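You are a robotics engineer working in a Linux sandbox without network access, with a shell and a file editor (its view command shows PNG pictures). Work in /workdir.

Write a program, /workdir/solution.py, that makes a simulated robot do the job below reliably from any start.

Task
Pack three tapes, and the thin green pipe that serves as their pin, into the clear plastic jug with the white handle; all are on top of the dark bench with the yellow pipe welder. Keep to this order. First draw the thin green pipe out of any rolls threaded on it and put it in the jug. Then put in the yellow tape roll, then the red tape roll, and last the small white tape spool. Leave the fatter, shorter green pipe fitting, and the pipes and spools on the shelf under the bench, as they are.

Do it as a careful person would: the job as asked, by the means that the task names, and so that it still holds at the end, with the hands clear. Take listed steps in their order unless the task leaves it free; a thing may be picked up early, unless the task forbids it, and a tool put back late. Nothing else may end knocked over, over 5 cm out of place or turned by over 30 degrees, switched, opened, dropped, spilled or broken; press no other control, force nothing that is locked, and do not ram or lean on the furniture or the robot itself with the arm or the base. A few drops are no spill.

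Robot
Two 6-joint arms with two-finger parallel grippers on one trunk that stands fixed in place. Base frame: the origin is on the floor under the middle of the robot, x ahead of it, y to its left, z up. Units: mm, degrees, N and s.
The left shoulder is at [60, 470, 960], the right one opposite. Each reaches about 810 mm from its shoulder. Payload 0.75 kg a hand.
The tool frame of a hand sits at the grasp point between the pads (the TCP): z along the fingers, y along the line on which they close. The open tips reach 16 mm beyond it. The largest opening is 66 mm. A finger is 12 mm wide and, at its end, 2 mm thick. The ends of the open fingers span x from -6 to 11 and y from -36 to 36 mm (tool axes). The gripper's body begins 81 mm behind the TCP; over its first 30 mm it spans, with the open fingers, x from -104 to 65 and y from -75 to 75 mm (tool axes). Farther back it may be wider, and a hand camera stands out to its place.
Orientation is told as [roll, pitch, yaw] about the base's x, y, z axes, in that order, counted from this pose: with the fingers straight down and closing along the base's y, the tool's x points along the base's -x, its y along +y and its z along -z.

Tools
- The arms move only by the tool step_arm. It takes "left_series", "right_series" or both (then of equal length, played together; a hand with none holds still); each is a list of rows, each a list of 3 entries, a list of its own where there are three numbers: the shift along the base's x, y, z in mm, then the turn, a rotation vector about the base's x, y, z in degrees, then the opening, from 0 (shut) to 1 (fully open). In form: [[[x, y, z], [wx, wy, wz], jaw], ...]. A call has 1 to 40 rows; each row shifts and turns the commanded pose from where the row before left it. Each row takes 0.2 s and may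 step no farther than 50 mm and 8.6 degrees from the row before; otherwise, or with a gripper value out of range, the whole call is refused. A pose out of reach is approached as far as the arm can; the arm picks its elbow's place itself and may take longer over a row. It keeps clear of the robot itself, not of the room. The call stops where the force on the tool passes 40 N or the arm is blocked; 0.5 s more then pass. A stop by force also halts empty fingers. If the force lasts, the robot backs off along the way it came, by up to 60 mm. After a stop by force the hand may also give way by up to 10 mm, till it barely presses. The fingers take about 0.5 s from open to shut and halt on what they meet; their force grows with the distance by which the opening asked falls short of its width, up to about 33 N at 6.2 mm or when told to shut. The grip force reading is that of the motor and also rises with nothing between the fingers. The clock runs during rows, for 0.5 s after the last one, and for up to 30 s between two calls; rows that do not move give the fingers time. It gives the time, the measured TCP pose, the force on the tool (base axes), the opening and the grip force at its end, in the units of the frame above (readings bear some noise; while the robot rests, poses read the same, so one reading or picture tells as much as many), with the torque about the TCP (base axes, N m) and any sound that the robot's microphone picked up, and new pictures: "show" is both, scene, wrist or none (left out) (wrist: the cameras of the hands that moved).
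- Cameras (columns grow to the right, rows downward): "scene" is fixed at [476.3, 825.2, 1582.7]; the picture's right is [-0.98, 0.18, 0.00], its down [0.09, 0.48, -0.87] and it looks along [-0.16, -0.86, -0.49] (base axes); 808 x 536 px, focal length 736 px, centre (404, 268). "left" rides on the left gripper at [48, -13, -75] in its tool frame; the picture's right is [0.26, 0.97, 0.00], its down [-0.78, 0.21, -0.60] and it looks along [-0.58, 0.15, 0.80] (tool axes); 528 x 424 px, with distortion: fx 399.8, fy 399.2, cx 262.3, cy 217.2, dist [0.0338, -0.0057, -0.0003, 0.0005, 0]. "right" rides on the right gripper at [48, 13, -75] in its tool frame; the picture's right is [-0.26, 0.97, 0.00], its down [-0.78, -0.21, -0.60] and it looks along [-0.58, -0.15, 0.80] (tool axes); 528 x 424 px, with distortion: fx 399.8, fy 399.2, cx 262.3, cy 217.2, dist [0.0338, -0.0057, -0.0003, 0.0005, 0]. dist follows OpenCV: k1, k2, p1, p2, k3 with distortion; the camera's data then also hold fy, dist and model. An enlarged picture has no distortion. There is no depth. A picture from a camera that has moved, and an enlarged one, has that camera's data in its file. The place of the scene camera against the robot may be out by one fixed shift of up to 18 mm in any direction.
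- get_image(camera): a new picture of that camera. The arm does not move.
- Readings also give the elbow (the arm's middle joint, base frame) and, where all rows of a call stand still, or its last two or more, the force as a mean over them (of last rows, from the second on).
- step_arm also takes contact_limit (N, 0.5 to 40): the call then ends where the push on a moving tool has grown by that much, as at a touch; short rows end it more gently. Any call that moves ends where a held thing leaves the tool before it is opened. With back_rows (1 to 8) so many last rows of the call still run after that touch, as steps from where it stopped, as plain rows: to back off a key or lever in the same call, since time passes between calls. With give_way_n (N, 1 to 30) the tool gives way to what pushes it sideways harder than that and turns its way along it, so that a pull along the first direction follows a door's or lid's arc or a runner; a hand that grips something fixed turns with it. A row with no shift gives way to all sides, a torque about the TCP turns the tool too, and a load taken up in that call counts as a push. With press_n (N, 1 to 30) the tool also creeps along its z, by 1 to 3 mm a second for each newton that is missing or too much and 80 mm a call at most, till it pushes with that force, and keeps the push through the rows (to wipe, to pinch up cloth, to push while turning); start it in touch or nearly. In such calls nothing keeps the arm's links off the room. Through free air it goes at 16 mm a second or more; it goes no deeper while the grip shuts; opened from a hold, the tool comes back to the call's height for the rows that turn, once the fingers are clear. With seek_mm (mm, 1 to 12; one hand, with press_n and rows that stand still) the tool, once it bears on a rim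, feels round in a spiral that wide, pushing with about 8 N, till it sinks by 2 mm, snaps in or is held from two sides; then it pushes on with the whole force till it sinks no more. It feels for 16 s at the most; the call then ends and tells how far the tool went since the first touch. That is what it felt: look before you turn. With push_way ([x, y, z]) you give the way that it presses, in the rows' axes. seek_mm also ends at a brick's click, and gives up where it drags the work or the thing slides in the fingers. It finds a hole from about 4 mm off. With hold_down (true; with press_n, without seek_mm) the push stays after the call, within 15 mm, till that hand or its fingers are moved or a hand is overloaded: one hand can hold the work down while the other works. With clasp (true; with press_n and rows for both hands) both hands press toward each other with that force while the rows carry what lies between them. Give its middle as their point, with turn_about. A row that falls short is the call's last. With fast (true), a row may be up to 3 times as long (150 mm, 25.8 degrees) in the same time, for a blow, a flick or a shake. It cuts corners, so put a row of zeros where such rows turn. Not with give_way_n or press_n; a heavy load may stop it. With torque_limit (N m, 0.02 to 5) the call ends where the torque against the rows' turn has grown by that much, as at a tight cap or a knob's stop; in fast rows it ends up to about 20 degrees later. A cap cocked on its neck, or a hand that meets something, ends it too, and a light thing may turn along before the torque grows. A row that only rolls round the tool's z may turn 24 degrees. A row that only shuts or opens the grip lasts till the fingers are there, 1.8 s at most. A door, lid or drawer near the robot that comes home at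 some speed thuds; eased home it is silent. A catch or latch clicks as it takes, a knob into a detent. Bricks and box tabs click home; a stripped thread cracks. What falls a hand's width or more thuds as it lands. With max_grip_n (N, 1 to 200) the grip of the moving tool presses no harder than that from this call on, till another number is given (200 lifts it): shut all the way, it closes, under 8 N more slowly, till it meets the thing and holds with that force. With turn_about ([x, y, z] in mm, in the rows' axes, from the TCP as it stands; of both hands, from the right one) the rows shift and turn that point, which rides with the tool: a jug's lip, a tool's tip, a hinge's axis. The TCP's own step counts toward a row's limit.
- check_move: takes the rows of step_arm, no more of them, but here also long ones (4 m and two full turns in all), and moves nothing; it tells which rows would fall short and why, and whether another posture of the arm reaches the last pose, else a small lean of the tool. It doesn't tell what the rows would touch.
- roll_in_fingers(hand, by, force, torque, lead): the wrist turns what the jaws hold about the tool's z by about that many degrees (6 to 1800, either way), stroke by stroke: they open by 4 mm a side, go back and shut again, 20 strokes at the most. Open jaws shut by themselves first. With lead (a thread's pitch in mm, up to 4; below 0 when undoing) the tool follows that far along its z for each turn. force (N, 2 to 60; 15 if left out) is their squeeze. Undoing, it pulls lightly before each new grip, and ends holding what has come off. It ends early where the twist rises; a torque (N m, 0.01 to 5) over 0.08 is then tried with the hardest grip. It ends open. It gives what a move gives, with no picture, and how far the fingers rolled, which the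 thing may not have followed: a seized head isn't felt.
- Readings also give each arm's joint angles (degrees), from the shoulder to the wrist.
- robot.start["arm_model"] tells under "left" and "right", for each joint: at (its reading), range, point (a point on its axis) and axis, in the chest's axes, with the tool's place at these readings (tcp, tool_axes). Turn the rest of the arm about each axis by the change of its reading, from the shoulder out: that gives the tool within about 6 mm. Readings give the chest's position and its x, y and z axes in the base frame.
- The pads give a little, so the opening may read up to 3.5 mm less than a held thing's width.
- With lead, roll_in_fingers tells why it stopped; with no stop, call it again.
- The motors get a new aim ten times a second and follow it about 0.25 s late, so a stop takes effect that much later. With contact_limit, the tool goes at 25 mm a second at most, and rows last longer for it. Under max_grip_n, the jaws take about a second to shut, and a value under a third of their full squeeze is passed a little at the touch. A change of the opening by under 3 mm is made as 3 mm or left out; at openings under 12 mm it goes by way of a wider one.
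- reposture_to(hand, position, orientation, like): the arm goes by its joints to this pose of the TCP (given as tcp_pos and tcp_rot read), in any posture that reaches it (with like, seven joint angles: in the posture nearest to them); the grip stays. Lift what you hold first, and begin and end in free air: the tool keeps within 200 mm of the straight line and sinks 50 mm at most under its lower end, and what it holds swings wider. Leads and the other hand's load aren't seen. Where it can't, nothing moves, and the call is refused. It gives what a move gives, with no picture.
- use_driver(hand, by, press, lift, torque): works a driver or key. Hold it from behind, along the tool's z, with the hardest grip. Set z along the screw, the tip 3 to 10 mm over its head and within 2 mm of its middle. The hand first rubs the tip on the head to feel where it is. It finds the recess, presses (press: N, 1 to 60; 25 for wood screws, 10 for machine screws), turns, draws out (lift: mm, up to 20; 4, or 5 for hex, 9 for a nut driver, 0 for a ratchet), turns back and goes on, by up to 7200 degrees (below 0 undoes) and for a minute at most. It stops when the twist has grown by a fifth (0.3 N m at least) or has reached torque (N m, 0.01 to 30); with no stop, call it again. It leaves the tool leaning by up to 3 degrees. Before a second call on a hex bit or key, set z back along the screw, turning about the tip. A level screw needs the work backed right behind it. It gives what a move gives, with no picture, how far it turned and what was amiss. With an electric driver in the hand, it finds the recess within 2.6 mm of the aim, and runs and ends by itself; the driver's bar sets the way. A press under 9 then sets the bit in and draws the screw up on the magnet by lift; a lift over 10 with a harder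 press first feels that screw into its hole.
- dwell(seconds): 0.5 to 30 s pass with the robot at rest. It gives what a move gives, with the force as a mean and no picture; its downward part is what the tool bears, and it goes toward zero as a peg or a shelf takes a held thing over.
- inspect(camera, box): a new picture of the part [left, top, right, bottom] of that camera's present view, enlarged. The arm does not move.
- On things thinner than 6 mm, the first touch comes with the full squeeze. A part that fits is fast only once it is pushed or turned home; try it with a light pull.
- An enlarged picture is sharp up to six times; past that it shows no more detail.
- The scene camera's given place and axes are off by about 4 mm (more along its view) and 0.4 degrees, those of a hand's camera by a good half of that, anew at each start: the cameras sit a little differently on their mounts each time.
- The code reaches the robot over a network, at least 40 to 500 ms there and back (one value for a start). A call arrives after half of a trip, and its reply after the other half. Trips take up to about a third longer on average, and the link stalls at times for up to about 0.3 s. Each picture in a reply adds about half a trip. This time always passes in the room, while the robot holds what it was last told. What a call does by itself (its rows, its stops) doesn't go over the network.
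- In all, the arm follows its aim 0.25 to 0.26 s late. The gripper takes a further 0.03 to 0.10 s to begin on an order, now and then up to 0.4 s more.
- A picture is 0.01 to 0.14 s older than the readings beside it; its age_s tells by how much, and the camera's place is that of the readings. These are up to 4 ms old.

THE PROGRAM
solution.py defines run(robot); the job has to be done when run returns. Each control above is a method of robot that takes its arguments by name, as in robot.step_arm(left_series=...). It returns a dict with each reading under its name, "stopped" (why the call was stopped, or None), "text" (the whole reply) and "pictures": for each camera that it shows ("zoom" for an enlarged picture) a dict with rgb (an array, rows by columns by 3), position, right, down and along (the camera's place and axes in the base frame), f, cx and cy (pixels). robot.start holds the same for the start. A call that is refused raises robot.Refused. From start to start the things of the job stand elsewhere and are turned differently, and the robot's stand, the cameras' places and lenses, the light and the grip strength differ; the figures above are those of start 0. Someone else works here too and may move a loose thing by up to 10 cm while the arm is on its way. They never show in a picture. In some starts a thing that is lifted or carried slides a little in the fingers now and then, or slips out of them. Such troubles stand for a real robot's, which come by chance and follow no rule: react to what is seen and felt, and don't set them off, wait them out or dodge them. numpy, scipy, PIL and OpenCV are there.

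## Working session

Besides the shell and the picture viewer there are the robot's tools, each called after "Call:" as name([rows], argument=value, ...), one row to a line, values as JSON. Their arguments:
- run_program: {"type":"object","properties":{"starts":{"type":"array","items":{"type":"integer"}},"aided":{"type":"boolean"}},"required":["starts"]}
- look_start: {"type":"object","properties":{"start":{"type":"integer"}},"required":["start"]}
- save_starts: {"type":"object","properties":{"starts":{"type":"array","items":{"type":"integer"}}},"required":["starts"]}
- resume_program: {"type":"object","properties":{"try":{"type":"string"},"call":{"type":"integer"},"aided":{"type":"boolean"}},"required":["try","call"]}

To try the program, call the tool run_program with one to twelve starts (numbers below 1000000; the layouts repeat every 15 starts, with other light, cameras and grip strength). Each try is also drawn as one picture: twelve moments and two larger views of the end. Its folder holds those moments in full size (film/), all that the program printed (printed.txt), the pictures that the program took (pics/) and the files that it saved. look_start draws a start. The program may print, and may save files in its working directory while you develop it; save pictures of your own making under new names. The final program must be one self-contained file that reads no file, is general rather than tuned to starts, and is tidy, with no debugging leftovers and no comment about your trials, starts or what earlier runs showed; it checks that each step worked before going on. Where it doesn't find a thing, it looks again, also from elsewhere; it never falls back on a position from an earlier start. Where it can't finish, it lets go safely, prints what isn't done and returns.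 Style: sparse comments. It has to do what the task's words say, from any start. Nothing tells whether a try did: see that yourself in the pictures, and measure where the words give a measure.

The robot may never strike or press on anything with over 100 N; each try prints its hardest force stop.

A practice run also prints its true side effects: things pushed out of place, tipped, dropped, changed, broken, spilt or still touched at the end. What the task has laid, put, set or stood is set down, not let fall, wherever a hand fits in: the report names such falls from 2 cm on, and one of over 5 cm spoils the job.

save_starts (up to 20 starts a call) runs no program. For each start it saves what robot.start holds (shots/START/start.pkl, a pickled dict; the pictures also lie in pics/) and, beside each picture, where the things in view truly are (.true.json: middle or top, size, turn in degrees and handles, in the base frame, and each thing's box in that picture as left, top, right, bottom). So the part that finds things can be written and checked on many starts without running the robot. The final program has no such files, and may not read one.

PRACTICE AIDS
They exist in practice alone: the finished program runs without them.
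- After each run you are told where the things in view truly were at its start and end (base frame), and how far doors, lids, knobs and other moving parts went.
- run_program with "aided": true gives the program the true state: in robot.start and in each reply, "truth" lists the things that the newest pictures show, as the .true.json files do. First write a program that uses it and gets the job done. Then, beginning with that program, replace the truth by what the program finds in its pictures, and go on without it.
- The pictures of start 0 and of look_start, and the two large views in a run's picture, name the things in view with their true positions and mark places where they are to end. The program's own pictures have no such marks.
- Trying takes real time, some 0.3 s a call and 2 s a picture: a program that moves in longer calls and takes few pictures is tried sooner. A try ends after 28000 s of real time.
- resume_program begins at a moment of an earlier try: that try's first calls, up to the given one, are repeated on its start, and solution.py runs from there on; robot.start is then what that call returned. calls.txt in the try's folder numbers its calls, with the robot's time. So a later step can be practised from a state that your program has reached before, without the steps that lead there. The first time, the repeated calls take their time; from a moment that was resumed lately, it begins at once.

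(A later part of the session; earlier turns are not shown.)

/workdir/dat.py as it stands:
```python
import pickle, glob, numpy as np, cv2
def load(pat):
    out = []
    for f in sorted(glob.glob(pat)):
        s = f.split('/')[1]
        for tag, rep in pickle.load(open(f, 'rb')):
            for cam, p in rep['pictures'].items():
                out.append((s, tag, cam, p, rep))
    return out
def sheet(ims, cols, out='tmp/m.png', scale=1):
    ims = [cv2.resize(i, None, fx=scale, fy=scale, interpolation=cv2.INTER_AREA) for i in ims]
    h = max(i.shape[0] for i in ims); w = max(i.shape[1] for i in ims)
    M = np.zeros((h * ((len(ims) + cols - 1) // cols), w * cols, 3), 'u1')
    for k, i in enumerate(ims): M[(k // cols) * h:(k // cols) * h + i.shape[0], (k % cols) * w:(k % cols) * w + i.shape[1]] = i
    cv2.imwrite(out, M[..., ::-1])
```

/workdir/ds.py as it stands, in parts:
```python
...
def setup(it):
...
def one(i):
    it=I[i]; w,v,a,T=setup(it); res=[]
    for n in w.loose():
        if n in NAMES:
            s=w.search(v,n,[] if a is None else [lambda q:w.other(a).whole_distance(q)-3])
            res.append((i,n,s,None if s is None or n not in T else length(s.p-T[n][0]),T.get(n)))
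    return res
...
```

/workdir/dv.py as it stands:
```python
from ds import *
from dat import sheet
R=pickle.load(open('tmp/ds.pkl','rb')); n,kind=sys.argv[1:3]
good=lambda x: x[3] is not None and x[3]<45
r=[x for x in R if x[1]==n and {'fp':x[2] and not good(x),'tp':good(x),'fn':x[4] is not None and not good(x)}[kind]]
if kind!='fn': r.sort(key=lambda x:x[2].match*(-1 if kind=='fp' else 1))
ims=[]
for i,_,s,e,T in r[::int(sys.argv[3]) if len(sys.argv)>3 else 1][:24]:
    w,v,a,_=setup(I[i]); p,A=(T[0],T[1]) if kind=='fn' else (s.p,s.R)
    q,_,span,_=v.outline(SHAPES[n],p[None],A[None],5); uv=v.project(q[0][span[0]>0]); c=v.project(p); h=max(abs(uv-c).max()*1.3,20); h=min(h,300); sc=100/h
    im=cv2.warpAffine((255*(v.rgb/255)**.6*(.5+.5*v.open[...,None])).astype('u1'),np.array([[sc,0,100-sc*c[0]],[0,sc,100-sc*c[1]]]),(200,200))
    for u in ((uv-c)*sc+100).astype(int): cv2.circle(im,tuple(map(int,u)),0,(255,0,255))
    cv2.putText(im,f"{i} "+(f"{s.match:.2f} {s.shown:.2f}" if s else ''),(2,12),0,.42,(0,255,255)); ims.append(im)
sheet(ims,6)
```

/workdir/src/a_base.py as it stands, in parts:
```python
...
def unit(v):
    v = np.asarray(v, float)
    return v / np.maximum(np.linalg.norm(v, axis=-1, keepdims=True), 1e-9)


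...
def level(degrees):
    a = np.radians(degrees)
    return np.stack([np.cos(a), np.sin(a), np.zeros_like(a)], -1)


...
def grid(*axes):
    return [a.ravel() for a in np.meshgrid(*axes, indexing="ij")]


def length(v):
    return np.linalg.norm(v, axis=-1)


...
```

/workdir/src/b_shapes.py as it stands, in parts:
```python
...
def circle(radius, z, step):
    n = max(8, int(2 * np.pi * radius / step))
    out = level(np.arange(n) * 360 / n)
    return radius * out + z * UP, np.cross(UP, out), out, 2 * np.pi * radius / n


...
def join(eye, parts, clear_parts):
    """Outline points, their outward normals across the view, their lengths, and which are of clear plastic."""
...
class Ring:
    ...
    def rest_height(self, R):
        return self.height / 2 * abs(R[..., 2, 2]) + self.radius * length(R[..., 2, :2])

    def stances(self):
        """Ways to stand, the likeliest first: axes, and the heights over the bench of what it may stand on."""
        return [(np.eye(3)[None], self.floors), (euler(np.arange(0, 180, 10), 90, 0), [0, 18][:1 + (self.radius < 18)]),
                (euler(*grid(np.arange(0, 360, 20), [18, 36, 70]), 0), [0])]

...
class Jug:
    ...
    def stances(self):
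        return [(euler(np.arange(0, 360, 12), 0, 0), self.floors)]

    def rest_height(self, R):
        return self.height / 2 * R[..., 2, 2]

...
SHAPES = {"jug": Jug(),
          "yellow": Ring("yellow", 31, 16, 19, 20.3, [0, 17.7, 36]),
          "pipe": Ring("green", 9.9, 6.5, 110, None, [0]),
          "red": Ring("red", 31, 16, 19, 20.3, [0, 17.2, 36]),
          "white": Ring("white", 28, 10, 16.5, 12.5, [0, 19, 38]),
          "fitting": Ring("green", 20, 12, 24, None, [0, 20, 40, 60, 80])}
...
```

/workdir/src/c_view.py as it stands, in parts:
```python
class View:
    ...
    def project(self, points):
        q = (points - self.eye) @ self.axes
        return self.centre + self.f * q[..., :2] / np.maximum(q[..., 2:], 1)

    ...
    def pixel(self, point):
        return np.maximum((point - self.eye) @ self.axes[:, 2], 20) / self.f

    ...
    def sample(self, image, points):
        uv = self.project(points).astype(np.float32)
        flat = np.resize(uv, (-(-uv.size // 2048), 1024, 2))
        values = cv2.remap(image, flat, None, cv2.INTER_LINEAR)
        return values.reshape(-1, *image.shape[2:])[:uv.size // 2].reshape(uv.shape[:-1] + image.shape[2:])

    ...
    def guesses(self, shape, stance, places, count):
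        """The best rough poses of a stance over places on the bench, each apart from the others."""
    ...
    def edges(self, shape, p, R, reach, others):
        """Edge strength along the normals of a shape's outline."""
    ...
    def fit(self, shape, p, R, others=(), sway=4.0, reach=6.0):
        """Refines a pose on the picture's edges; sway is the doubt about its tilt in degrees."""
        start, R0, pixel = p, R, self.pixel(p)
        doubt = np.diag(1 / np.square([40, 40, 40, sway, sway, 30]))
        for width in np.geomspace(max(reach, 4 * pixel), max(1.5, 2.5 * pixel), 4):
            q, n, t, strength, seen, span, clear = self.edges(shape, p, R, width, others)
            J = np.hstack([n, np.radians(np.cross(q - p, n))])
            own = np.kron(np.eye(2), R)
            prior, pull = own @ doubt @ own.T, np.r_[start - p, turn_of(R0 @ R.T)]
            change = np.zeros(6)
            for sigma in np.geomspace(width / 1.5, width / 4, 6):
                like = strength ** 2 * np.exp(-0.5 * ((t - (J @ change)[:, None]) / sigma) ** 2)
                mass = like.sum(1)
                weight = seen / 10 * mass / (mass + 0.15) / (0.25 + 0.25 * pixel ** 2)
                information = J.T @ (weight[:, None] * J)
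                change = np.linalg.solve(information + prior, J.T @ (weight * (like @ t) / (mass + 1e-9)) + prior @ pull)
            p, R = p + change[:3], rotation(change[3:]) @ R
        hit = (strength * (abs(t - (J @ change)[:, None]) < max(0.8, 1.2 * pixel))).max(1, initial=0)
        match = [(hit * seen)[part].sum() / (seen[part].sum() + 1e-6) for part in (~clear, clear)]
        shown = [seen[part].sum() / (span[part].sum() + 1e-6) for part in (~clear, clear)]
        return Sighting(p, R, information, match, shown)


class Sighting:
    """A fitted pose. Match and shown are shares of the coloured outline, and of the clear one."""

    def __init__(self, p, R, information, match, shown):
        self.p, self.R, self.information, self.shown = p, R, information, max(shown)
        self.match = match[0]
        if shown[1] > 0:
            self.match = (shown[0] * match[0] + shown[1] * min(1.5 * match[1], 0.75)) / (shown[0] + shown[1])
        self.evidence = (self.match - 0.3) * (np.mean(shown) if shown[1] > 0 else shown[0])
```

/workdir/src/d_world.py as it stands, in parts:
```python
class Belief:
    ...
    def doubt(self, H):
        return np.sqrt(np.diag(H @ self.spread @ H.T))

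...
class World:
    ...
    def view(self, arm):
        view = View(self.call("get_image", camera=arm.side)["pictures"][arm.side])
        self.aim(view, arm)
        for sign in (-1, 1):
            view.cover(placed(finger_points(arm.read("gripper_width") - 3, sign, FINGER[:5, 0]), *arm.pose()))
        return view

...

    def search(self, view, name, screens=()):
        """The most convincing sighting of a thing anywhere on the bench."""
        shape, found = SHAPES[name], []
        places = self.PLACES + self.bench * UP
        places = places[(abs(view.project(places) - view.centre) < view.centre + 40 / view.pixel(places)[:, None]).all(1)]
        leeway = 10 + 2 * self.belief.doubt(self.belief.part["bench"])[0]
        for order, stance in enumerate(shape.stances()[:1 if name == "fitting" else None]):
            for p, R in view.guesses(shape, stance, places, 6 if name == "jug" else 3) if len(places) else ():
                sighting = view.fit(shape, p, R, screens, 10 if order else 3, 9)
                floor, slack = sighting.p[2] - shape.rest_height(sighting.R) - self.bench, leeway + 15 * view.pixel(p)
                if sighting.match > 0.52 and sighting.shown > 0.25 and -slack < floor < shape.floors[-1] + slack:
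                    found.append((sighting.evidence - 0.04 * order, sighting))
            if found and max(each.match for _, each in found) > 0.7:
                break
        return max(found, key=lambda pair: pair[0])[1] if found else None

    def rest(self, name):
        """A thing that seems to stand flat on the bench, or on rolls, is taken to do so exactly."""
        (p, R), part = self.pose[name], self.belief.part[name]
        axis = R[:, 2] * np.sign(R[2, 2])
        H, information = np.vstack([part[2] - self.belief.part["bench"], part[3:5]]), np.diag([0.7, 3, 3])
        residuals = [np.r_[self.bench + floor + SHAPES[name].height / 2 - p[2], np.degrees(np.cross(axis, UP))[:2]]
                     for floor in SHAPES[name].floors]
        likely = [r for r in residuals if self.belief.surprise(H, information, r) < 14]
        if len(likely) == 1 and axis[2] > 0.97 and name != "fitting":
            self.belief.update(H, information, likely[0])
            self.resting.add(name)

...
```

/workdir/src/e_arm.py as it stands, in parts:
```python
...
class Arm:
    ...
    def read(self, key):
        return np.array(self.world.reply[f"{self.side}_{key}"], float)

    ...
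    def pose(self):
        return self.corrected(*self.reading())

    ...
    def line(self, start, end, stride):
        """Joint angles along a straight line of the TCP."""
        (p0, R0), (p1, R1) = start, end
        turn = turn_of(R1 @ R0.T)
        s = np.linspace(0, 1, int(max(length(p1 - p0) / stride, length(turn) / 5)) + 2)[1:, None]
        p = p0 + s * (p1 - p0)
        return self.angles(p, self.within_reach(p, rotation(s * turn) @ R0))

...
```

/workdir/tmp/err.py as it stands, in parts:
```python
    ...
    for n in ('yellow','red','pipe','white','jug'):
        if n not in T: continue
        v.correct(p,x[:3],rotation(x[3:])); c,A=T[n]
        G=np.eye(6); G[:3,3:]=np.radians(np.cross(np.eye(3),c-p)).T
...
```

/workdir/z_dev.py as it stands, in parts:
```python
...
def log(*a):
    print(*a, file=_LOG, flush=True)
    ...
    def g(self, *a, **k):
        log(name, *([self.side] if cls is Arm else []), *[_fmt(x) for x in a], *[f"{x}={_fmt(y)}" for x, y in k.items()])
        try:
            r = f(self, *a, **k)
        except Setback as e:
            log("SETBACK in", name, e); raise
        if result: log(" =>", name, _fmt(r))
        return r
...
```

View /workdir/tmp/m1.png

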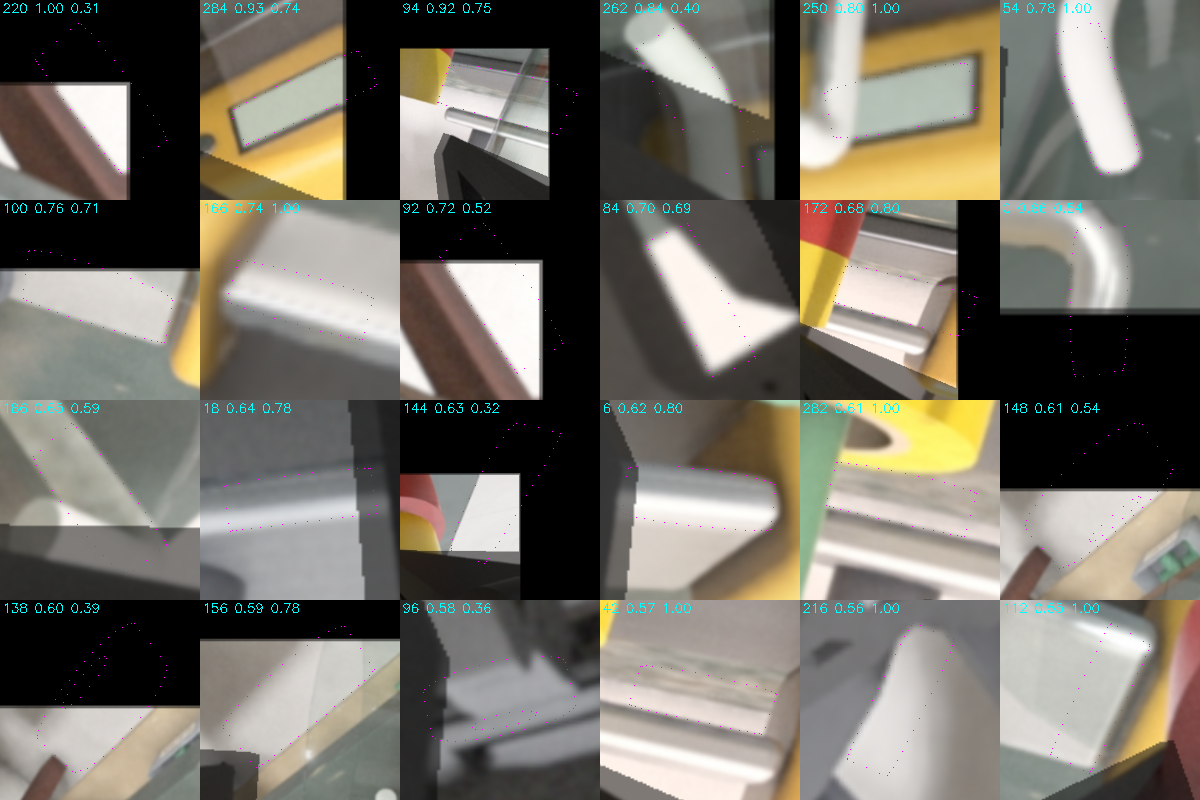

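View /workdir/tmp/m.png

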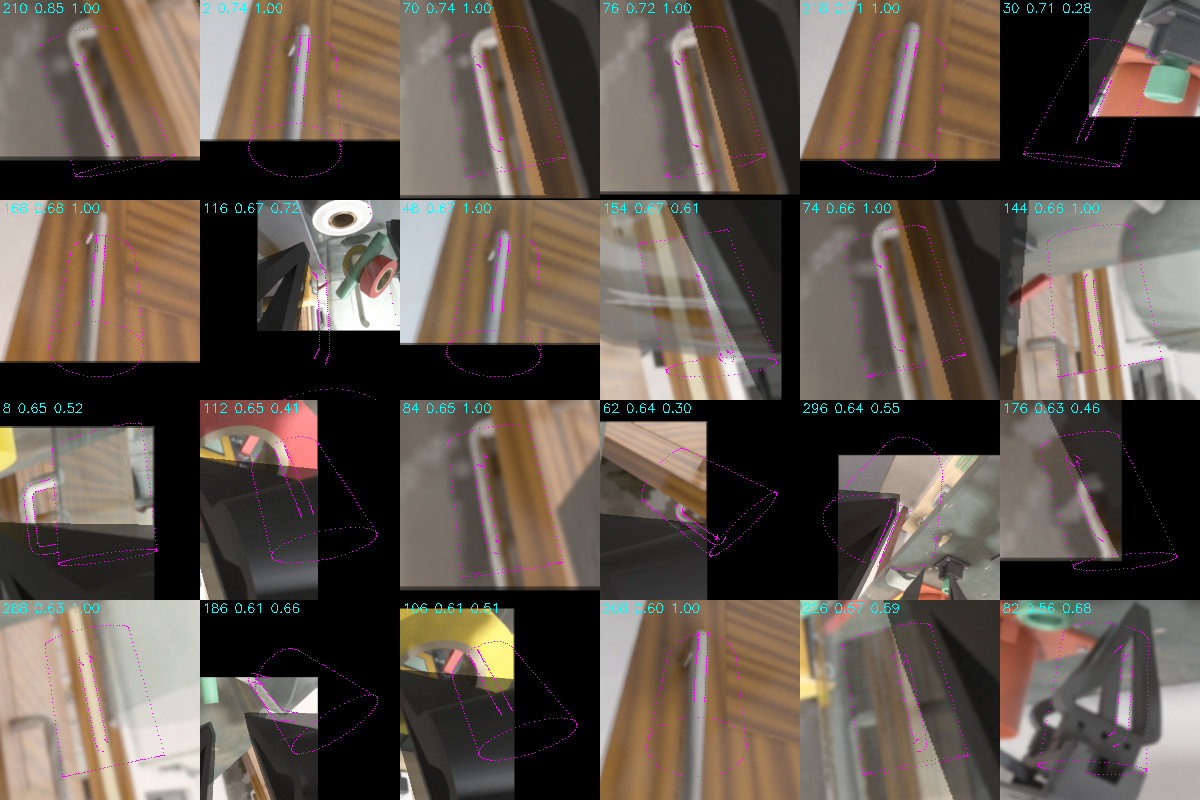

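```bash
cd /workdir && cat > ed.py <<'E'
def sub(f,a,b):
    f=f if '/' in f or f.endswith('.py') else __import__('glob').glob(f'src/{f}_*.py')[0]
    t=open(f).read(); assert t.count(a)==1,(f,t.count(a),a); open(f,'w').write(t.replace(a,b))
def cut(f,a,b,new):
    """replaces from the start of a up to (not including) b"""
    f=f if '/' in f or f.endswith('.py') else __import__('glob').glob(f'src/{f}_*.py')[0]
    t=open(f).read(); assert t.count(a)==1,(f,t.count(a),a); i=t.index(a); j=t.index(b,i+1) if b else len(t); open(f,'w').write(t[:i]+new+t[j:])
E
python3 - <<'E'
from ed import *
cut('c','        hit = (strength *','class Sighting','''        miss, close = abs(t - (J @ change)[:, None]), max(0.8, 1.2 * pixel)
        hit = (strength * (miss < close)).max(1, initial=0)
        if clear.any():
            _, _, t, strength, *_ = self.edges(shape, *pose, 8 * close, others)
            hit -= clear * 0.7 * (strength * (abs(t) > 2 * close)).sum(1) / 6
        match = [(hit * seen)[part].sum() / (seen[part].sum() + 1e-6) for part in (~clear, clear)]
        shown = [seen[part].sum() / (span[part].sum() + 1e-6) for part in (~clear, clear)]
        return Sighting(p, R, information, match, shown)


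''')
sub('c','''            q, n, t, strength, seen, span, clear = self.edges(shape, p, R, width, others)
''','''            pose = p, R
            q, n, t, strength, seen, span, clear = self.edges(shape, p, R, width, others)
''')
sub('c','''self.p, self.R, self.information, self.shown = p, R, information, max(shown)''','''self.p, self.R, self.information, self.shown, self.parts = p, R, information, max(shown), (match, shown)''')
cut('d','    def search(','    def rest(','''    def search(self, view, name, near, radius, screens=()):
        """The most convincing sighting of a thing on the bench around a point."""
        shape, found = SHAPES[name], []
        places = np.stack(grid(*[np.arange(-radius, radius, 4.0)] * 2, [0]), -1)
        places = places[length(places) < radius] + np.r_[near[:2], self.bench]
        framed = (abs(view.project(places) - view.centre) < view.centre + 40 / view.pixel(places)[:, None]).all(1)
        places = places[framed & (unit(view.eye - places)[:, 2] > 0.3)]
        leeway = 10 + 2 * self.belief.doubt(self.belief.part["bench"])[0]
        for order, stance in enumerate(shape.stances()[:(len(places) > 0) * (1 if name == "fitting" else 3)]):
            for p, R in view.guesses(shape, stance, places, 6 if name == "jug" else 3):
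                sighting = view.fit(shape, p, R, screens, 10 if order else 3, 9)
                floor, slack = sighting.p[2] - shape.rest_height(sighting.R) - self.bench, leeway + 15 * view.pixel(p)
                if sighting.match > 0.45 and sighting.shown > (0.6 if order else 0.3) and -slack < floor < shape.floors[-1] + slack:
                    sighting.order = order
                    found.append((sighting.evidence - 0.06 * order - 0.08 * length((p - near)[:2]) / radius, sighting))
            if found and max(each.evidence for _, each in found) > 0.3:
                break
        return max(found, key=lambda pair: pair[0])[1] if found else None

''')
sub('ds.py',"s=w.search(v,n,[]","if n not in T: continue\n            s=w.search(v,n,T[n][0]+level(i*77.)*(i*37%90),150,[]")
sub('dv.py','''f"{s.match:.2f} {s.shown:.2f}" if s''','''f"{s.order} "+" ".join("%d"%(100*x) for x in np.ravel(s.parts)[[0,2,1,3]][:4 if n=='jug' else 2])+(f" e{e:.0f}" if e else "") if s''')
E
export OMP_NUM_THREADS=1; time python3 ds.py jug,yellow,pipe,red,white,fitting 2; python3 dv.py white fp 1; cp tmp/m.png tmp/m1.png; python3 dv.py jug tp 2; cp tmp/m.png tmp/m2.png;  python3 dv.py jug fp 1
```

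```text
jug pictures 149 in truth 149 true 27 [50.1 58.1 65.8 68.7] false 9 [48.4 50.1 51.5 56.5]
yellow pictures 141 in truth 141 true 78 [57.6 66.4 73.7 79.7] false 1 [52.3 52.3 52.3 52.3]
pipe pictures 138 in truth 138 true 72 [46.1 54.9 64.5 72.2] false 5 [61.7 66.2 66.7 79.7]
red pictures 142 in truth 142 true 18 [46.8 66.  71.  90. ] false 1 [45.9 45.9 45.9 45.9]
white pictures 145 in truth 145 true 13 [61.5 72.2 78.1 83.7] false 52 [49.5 56.2 63.4 97.9]
fitting pictures 149 in truth 149 true 49 [50.8 58.2 63.2 67.6] false 8 [45.7 47.  60.8 81.7]
real	3m58.093s
user	6m52.137s
sys	0m6.340s
```

View /workdir/tmp/m1.png

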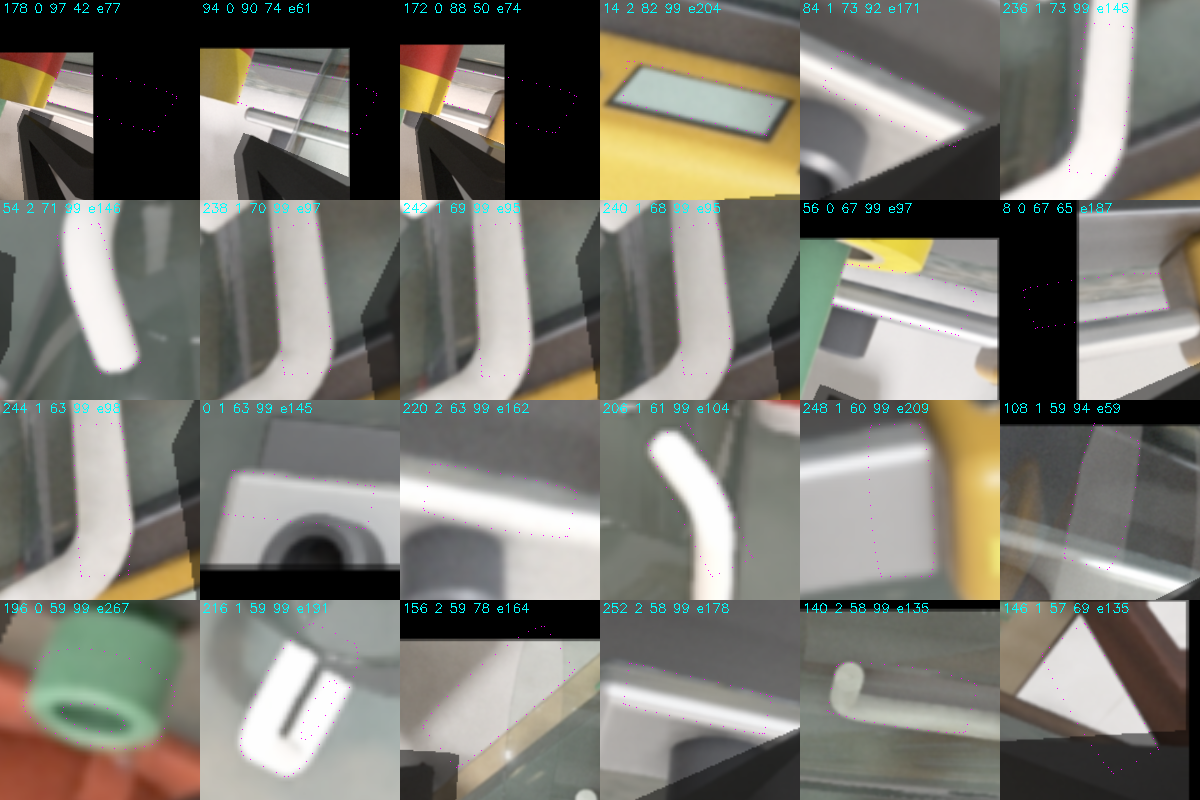

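```bash
cd /workdir && python3 - <<'E'
import sys; sys.argv=['x']
import rp,__main__
__main__.Sighting=rp.Sighting
import pickle,numpy as np
R=pickle.load(open('tmp/ds.pkl','rb'))
for n in('jug',):
  for good in(1,0):
    print(n,good,[(x[0],*[int(100*v) for v in np.ravel(x[2].parts)],int(x[3])) for x in R if x[1]==n and x[2] and (x[3]<45)==good])
for n in('pipe','white','fitting'):
  for good in(1,0):
    print(n,good,[(x[2].order,int(100*x[2].match),int(100*x[2].shown)) for x in R if x[1]==n and x[2] and (x[3]<45)==good and (not good or n=='white' or x[2].order)])
E
python3 dv.py jug fn 5
```

```text
jug 1 [(0, 99, 32, 99, 99, 21), (36, 85, 29, 99, 99, 14), (40, 92, 30, 99, 99, 13), (46, 85, 34, 99, 99, 15), (50, 58, 30, 99, 55, 5), (54, 81, 22, 99, 99, 12), (88, 91, 26, 99, 99, 14), (162, 92, 15, 99, 99, 12), (166, 83, 37, 99, 99, 25), (184, 92, 27, 99, 99, 12), (186, 90, 9, 66, 16, 11), (190, 91, 30, 99, 99, 13), (196, 90, 29, 99, 99, 12), (198, 83, 23, 57, 27, 12), (202, 91, 26, 99, 99, 12), (206, 72, 23, 99, 99, 20), (216, 90, 43, 99, 99, 10), (236, 91, 23, 99, 99, 25), (238, 92, 28, 99, 99, 11), (240, 91, 28, 99, 99, 11), (242, 92, 26, 99, 99, 10), (244, 92, 26, 99, 99, 10), (266, 52, 32, 99, 58, 5), (268, 48, 29, 99, 55, 3), (270, 49, 33, 99, 55, 2), (276, 64, 31, 99, 99, 8), (280, 92, 29, 99, 99, 12)]
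jug 0 [(102, 63, 4, 47, 12, 151), (108, 68, 14, 47, 17, 52), (114, 54, 26, 54, 21, 54), (120, 53, 16, 79, 17, 104), (124, 62, 23, 99, 99, 193), (176, 60, 3, 45, 10, 120), (192, 55, 1, 59, 11, 133), (226, 81, 20, 24, 47, 249), (288, 74, 21, 56, 62, 260)]
pipe 1 [(2, 59, 99), (2, 64, 99), (2, 76, 99), (2, 69, 99), (2, 63, 99), (2, 62, 99), (2, 68, 99), (2, 69, 99), (2, 75, 99), (2, 69, 99), (2, 75, 99), (2, 45, 96), (2, 46, 99), (2, 54, 74), (2, 72, 61), (2, 61, 99), (2, 59, 99), (1, 50, 99), (1, 51, 99), (2, 53, 99), (2, 66, 99), (2, 70, 99), (2, 65, 99), (2, 65, 99), (2, 76, 99), (2, 63, 99), (2, 63, 99), (2, 80, 99), (2, 63, 99), (2, 77, 99), (2, 54, 99), (2, 72, 99), (2, 64, 99), (2, 71, 99), (2, 72, 99), (2, 73, 99), (2, 64, 96), (2, 71, 99), (2, 61, 99), (2, 69, 99)]
pipe 0 [(1, 66, 62), (2, 66, 99), (1, 61, 99), (1, 79, 99), (0, 53, 49)]
white 1 [(0, 78, 83), (1, 93, 99), (0, 62, 53), (0, 62, 72), (0, 74, 81), (0, 72, 99), (0, 99, 99), (0, 79, 81), (0, 86, 99), (0, 80, 81), (0, 83, 99), (0, 60, 37), (0, 75, 99)]
white 0 [(1, 63, 99), (0, 67, 65), (2, 82, 99), (2, 55, 67), (2, 46, 72), (1, 52, 99), (1, 49, 99), (2, 54, 60), (2, 71, 99), (0, 67, 99), (1, 53, 89), (1, 73, 92), (1, 48, 99), (1, 52, 93), (0, 90, 74), (1, 47, 62), (1, 59, 94), (2, 57, 99), (1, 54, 99), (2, 46, 66), (2, 46, 99), (2, 58, 99), (1, 57, 69), (0, 45, 62), (1, 53, 99), (2, 59, 78), (2, 56, 60), (1, 51, 67), (0, 88, 50), (0, 97, 42), (2, 46, 99), (0, 59, 99), (1, 61, 99), (0, 48, 99), (1, 59, 99), (2, 63, 99), (2, 47, 84), (1, 50, 99), (2, 51, 99), (1, 73, 99), (1, 70, 99), (1, 68, 99), (1, 69, 99), (1, 63, 99), (1, 47, 72), (1, 60, 99), (2, 58, 99), (1, 49, 64), (1, 47, 71), (1, 48, 99), (0, 56, 51), (1, 51, 99)]
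fitting 1 []
fitting 0 [(0, 58, 62), (0, 45, 51), (0, 81, 49), (0, 45, 91), (0, 46, 73), (0, 67, 99), (0, 47, 41), (0, 45, 67)]
```

View /workdir/tmp/m.png

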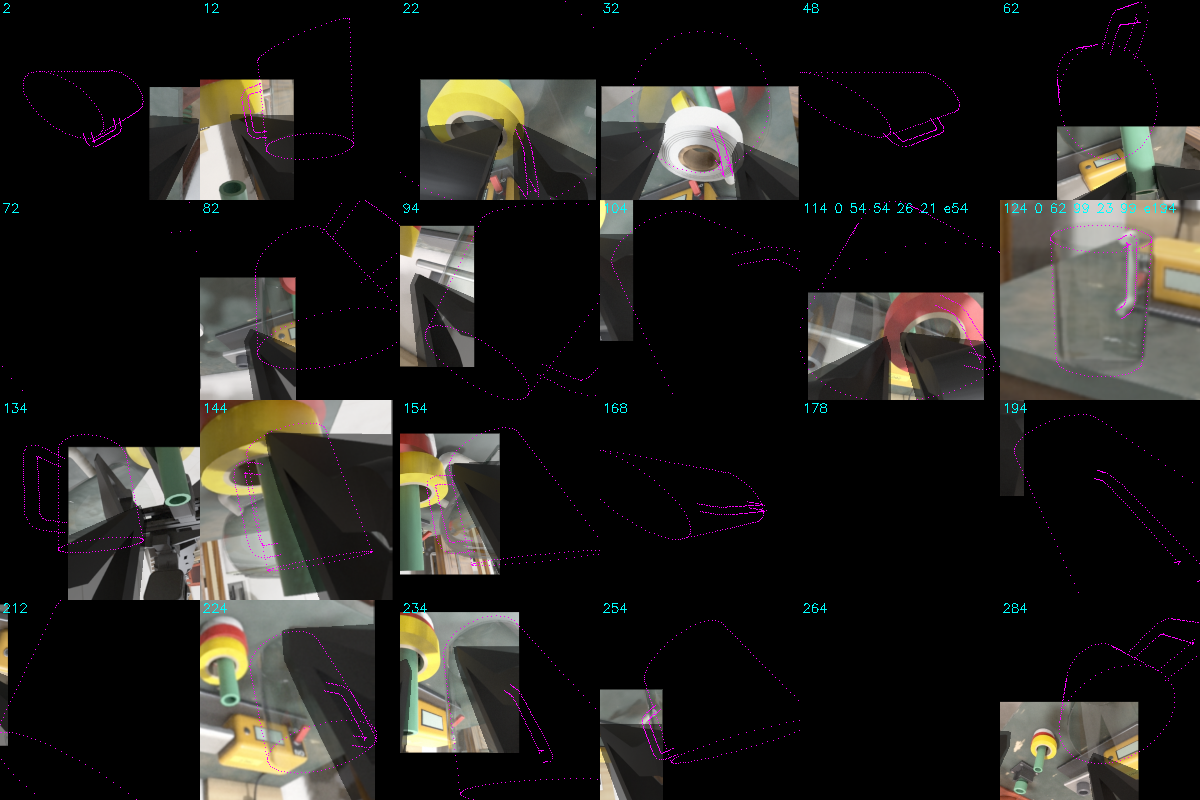

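```bash
cd /workdir && cat > tmp/edge.py <<'E'
import sys; sys.path.insert(0,'/workdir'); sys.argv=['x']
from ds import *
from dat import sheet
ims=[]; seen=set()
for i,it in enumerate(I):
    if it[2]=='scene' or it[1]==0 or it[1]>8 or (it[0][4:],it[2]) in seen: continue
    w,v,a,T=setup(it)
    if a.pose()[0][2]<1020: continue
    seen.add((it[0][4:],it[2])); P=T['pipe'][0]
    xs=np.arange(-220,40,2.); ys=np.arange(-120,380,4.)
    pts=np.stack(np.broadcast_arrays(P[0]+xs[:,None],P[1]+ys,860.),-1)
    im=v.sample(v.rgb,pts); ok=v.sample(v.open,pts)>.99
    L=np.log(im+15); step=L[8:]-L[:-8]; good=ok[8:]&ok[:-8]
    prof=np.array([length(np.median(s[g],0)) if g.sum()>25 else 0 for s,g in zip(step,good)])
    im=cv2.resize((255*(im/255)**.6*ok[...,None]).astype('u1'),(250,260)); 
    for k,p in enumerate(prof): cv2.circle(im,(int(p*150),2*k+8),0,(255,0,255))
    cv2.line(im,(240,130),(250,130),(255,255,0)); cv2.putText(im,it[0][4:]+it[2][0],(120,255),0,.45,(0,255,255)); ims.append(im)
sheet(ims[:15],5)
E
python3 tmp/edge.py
```

```text
(no output)
```

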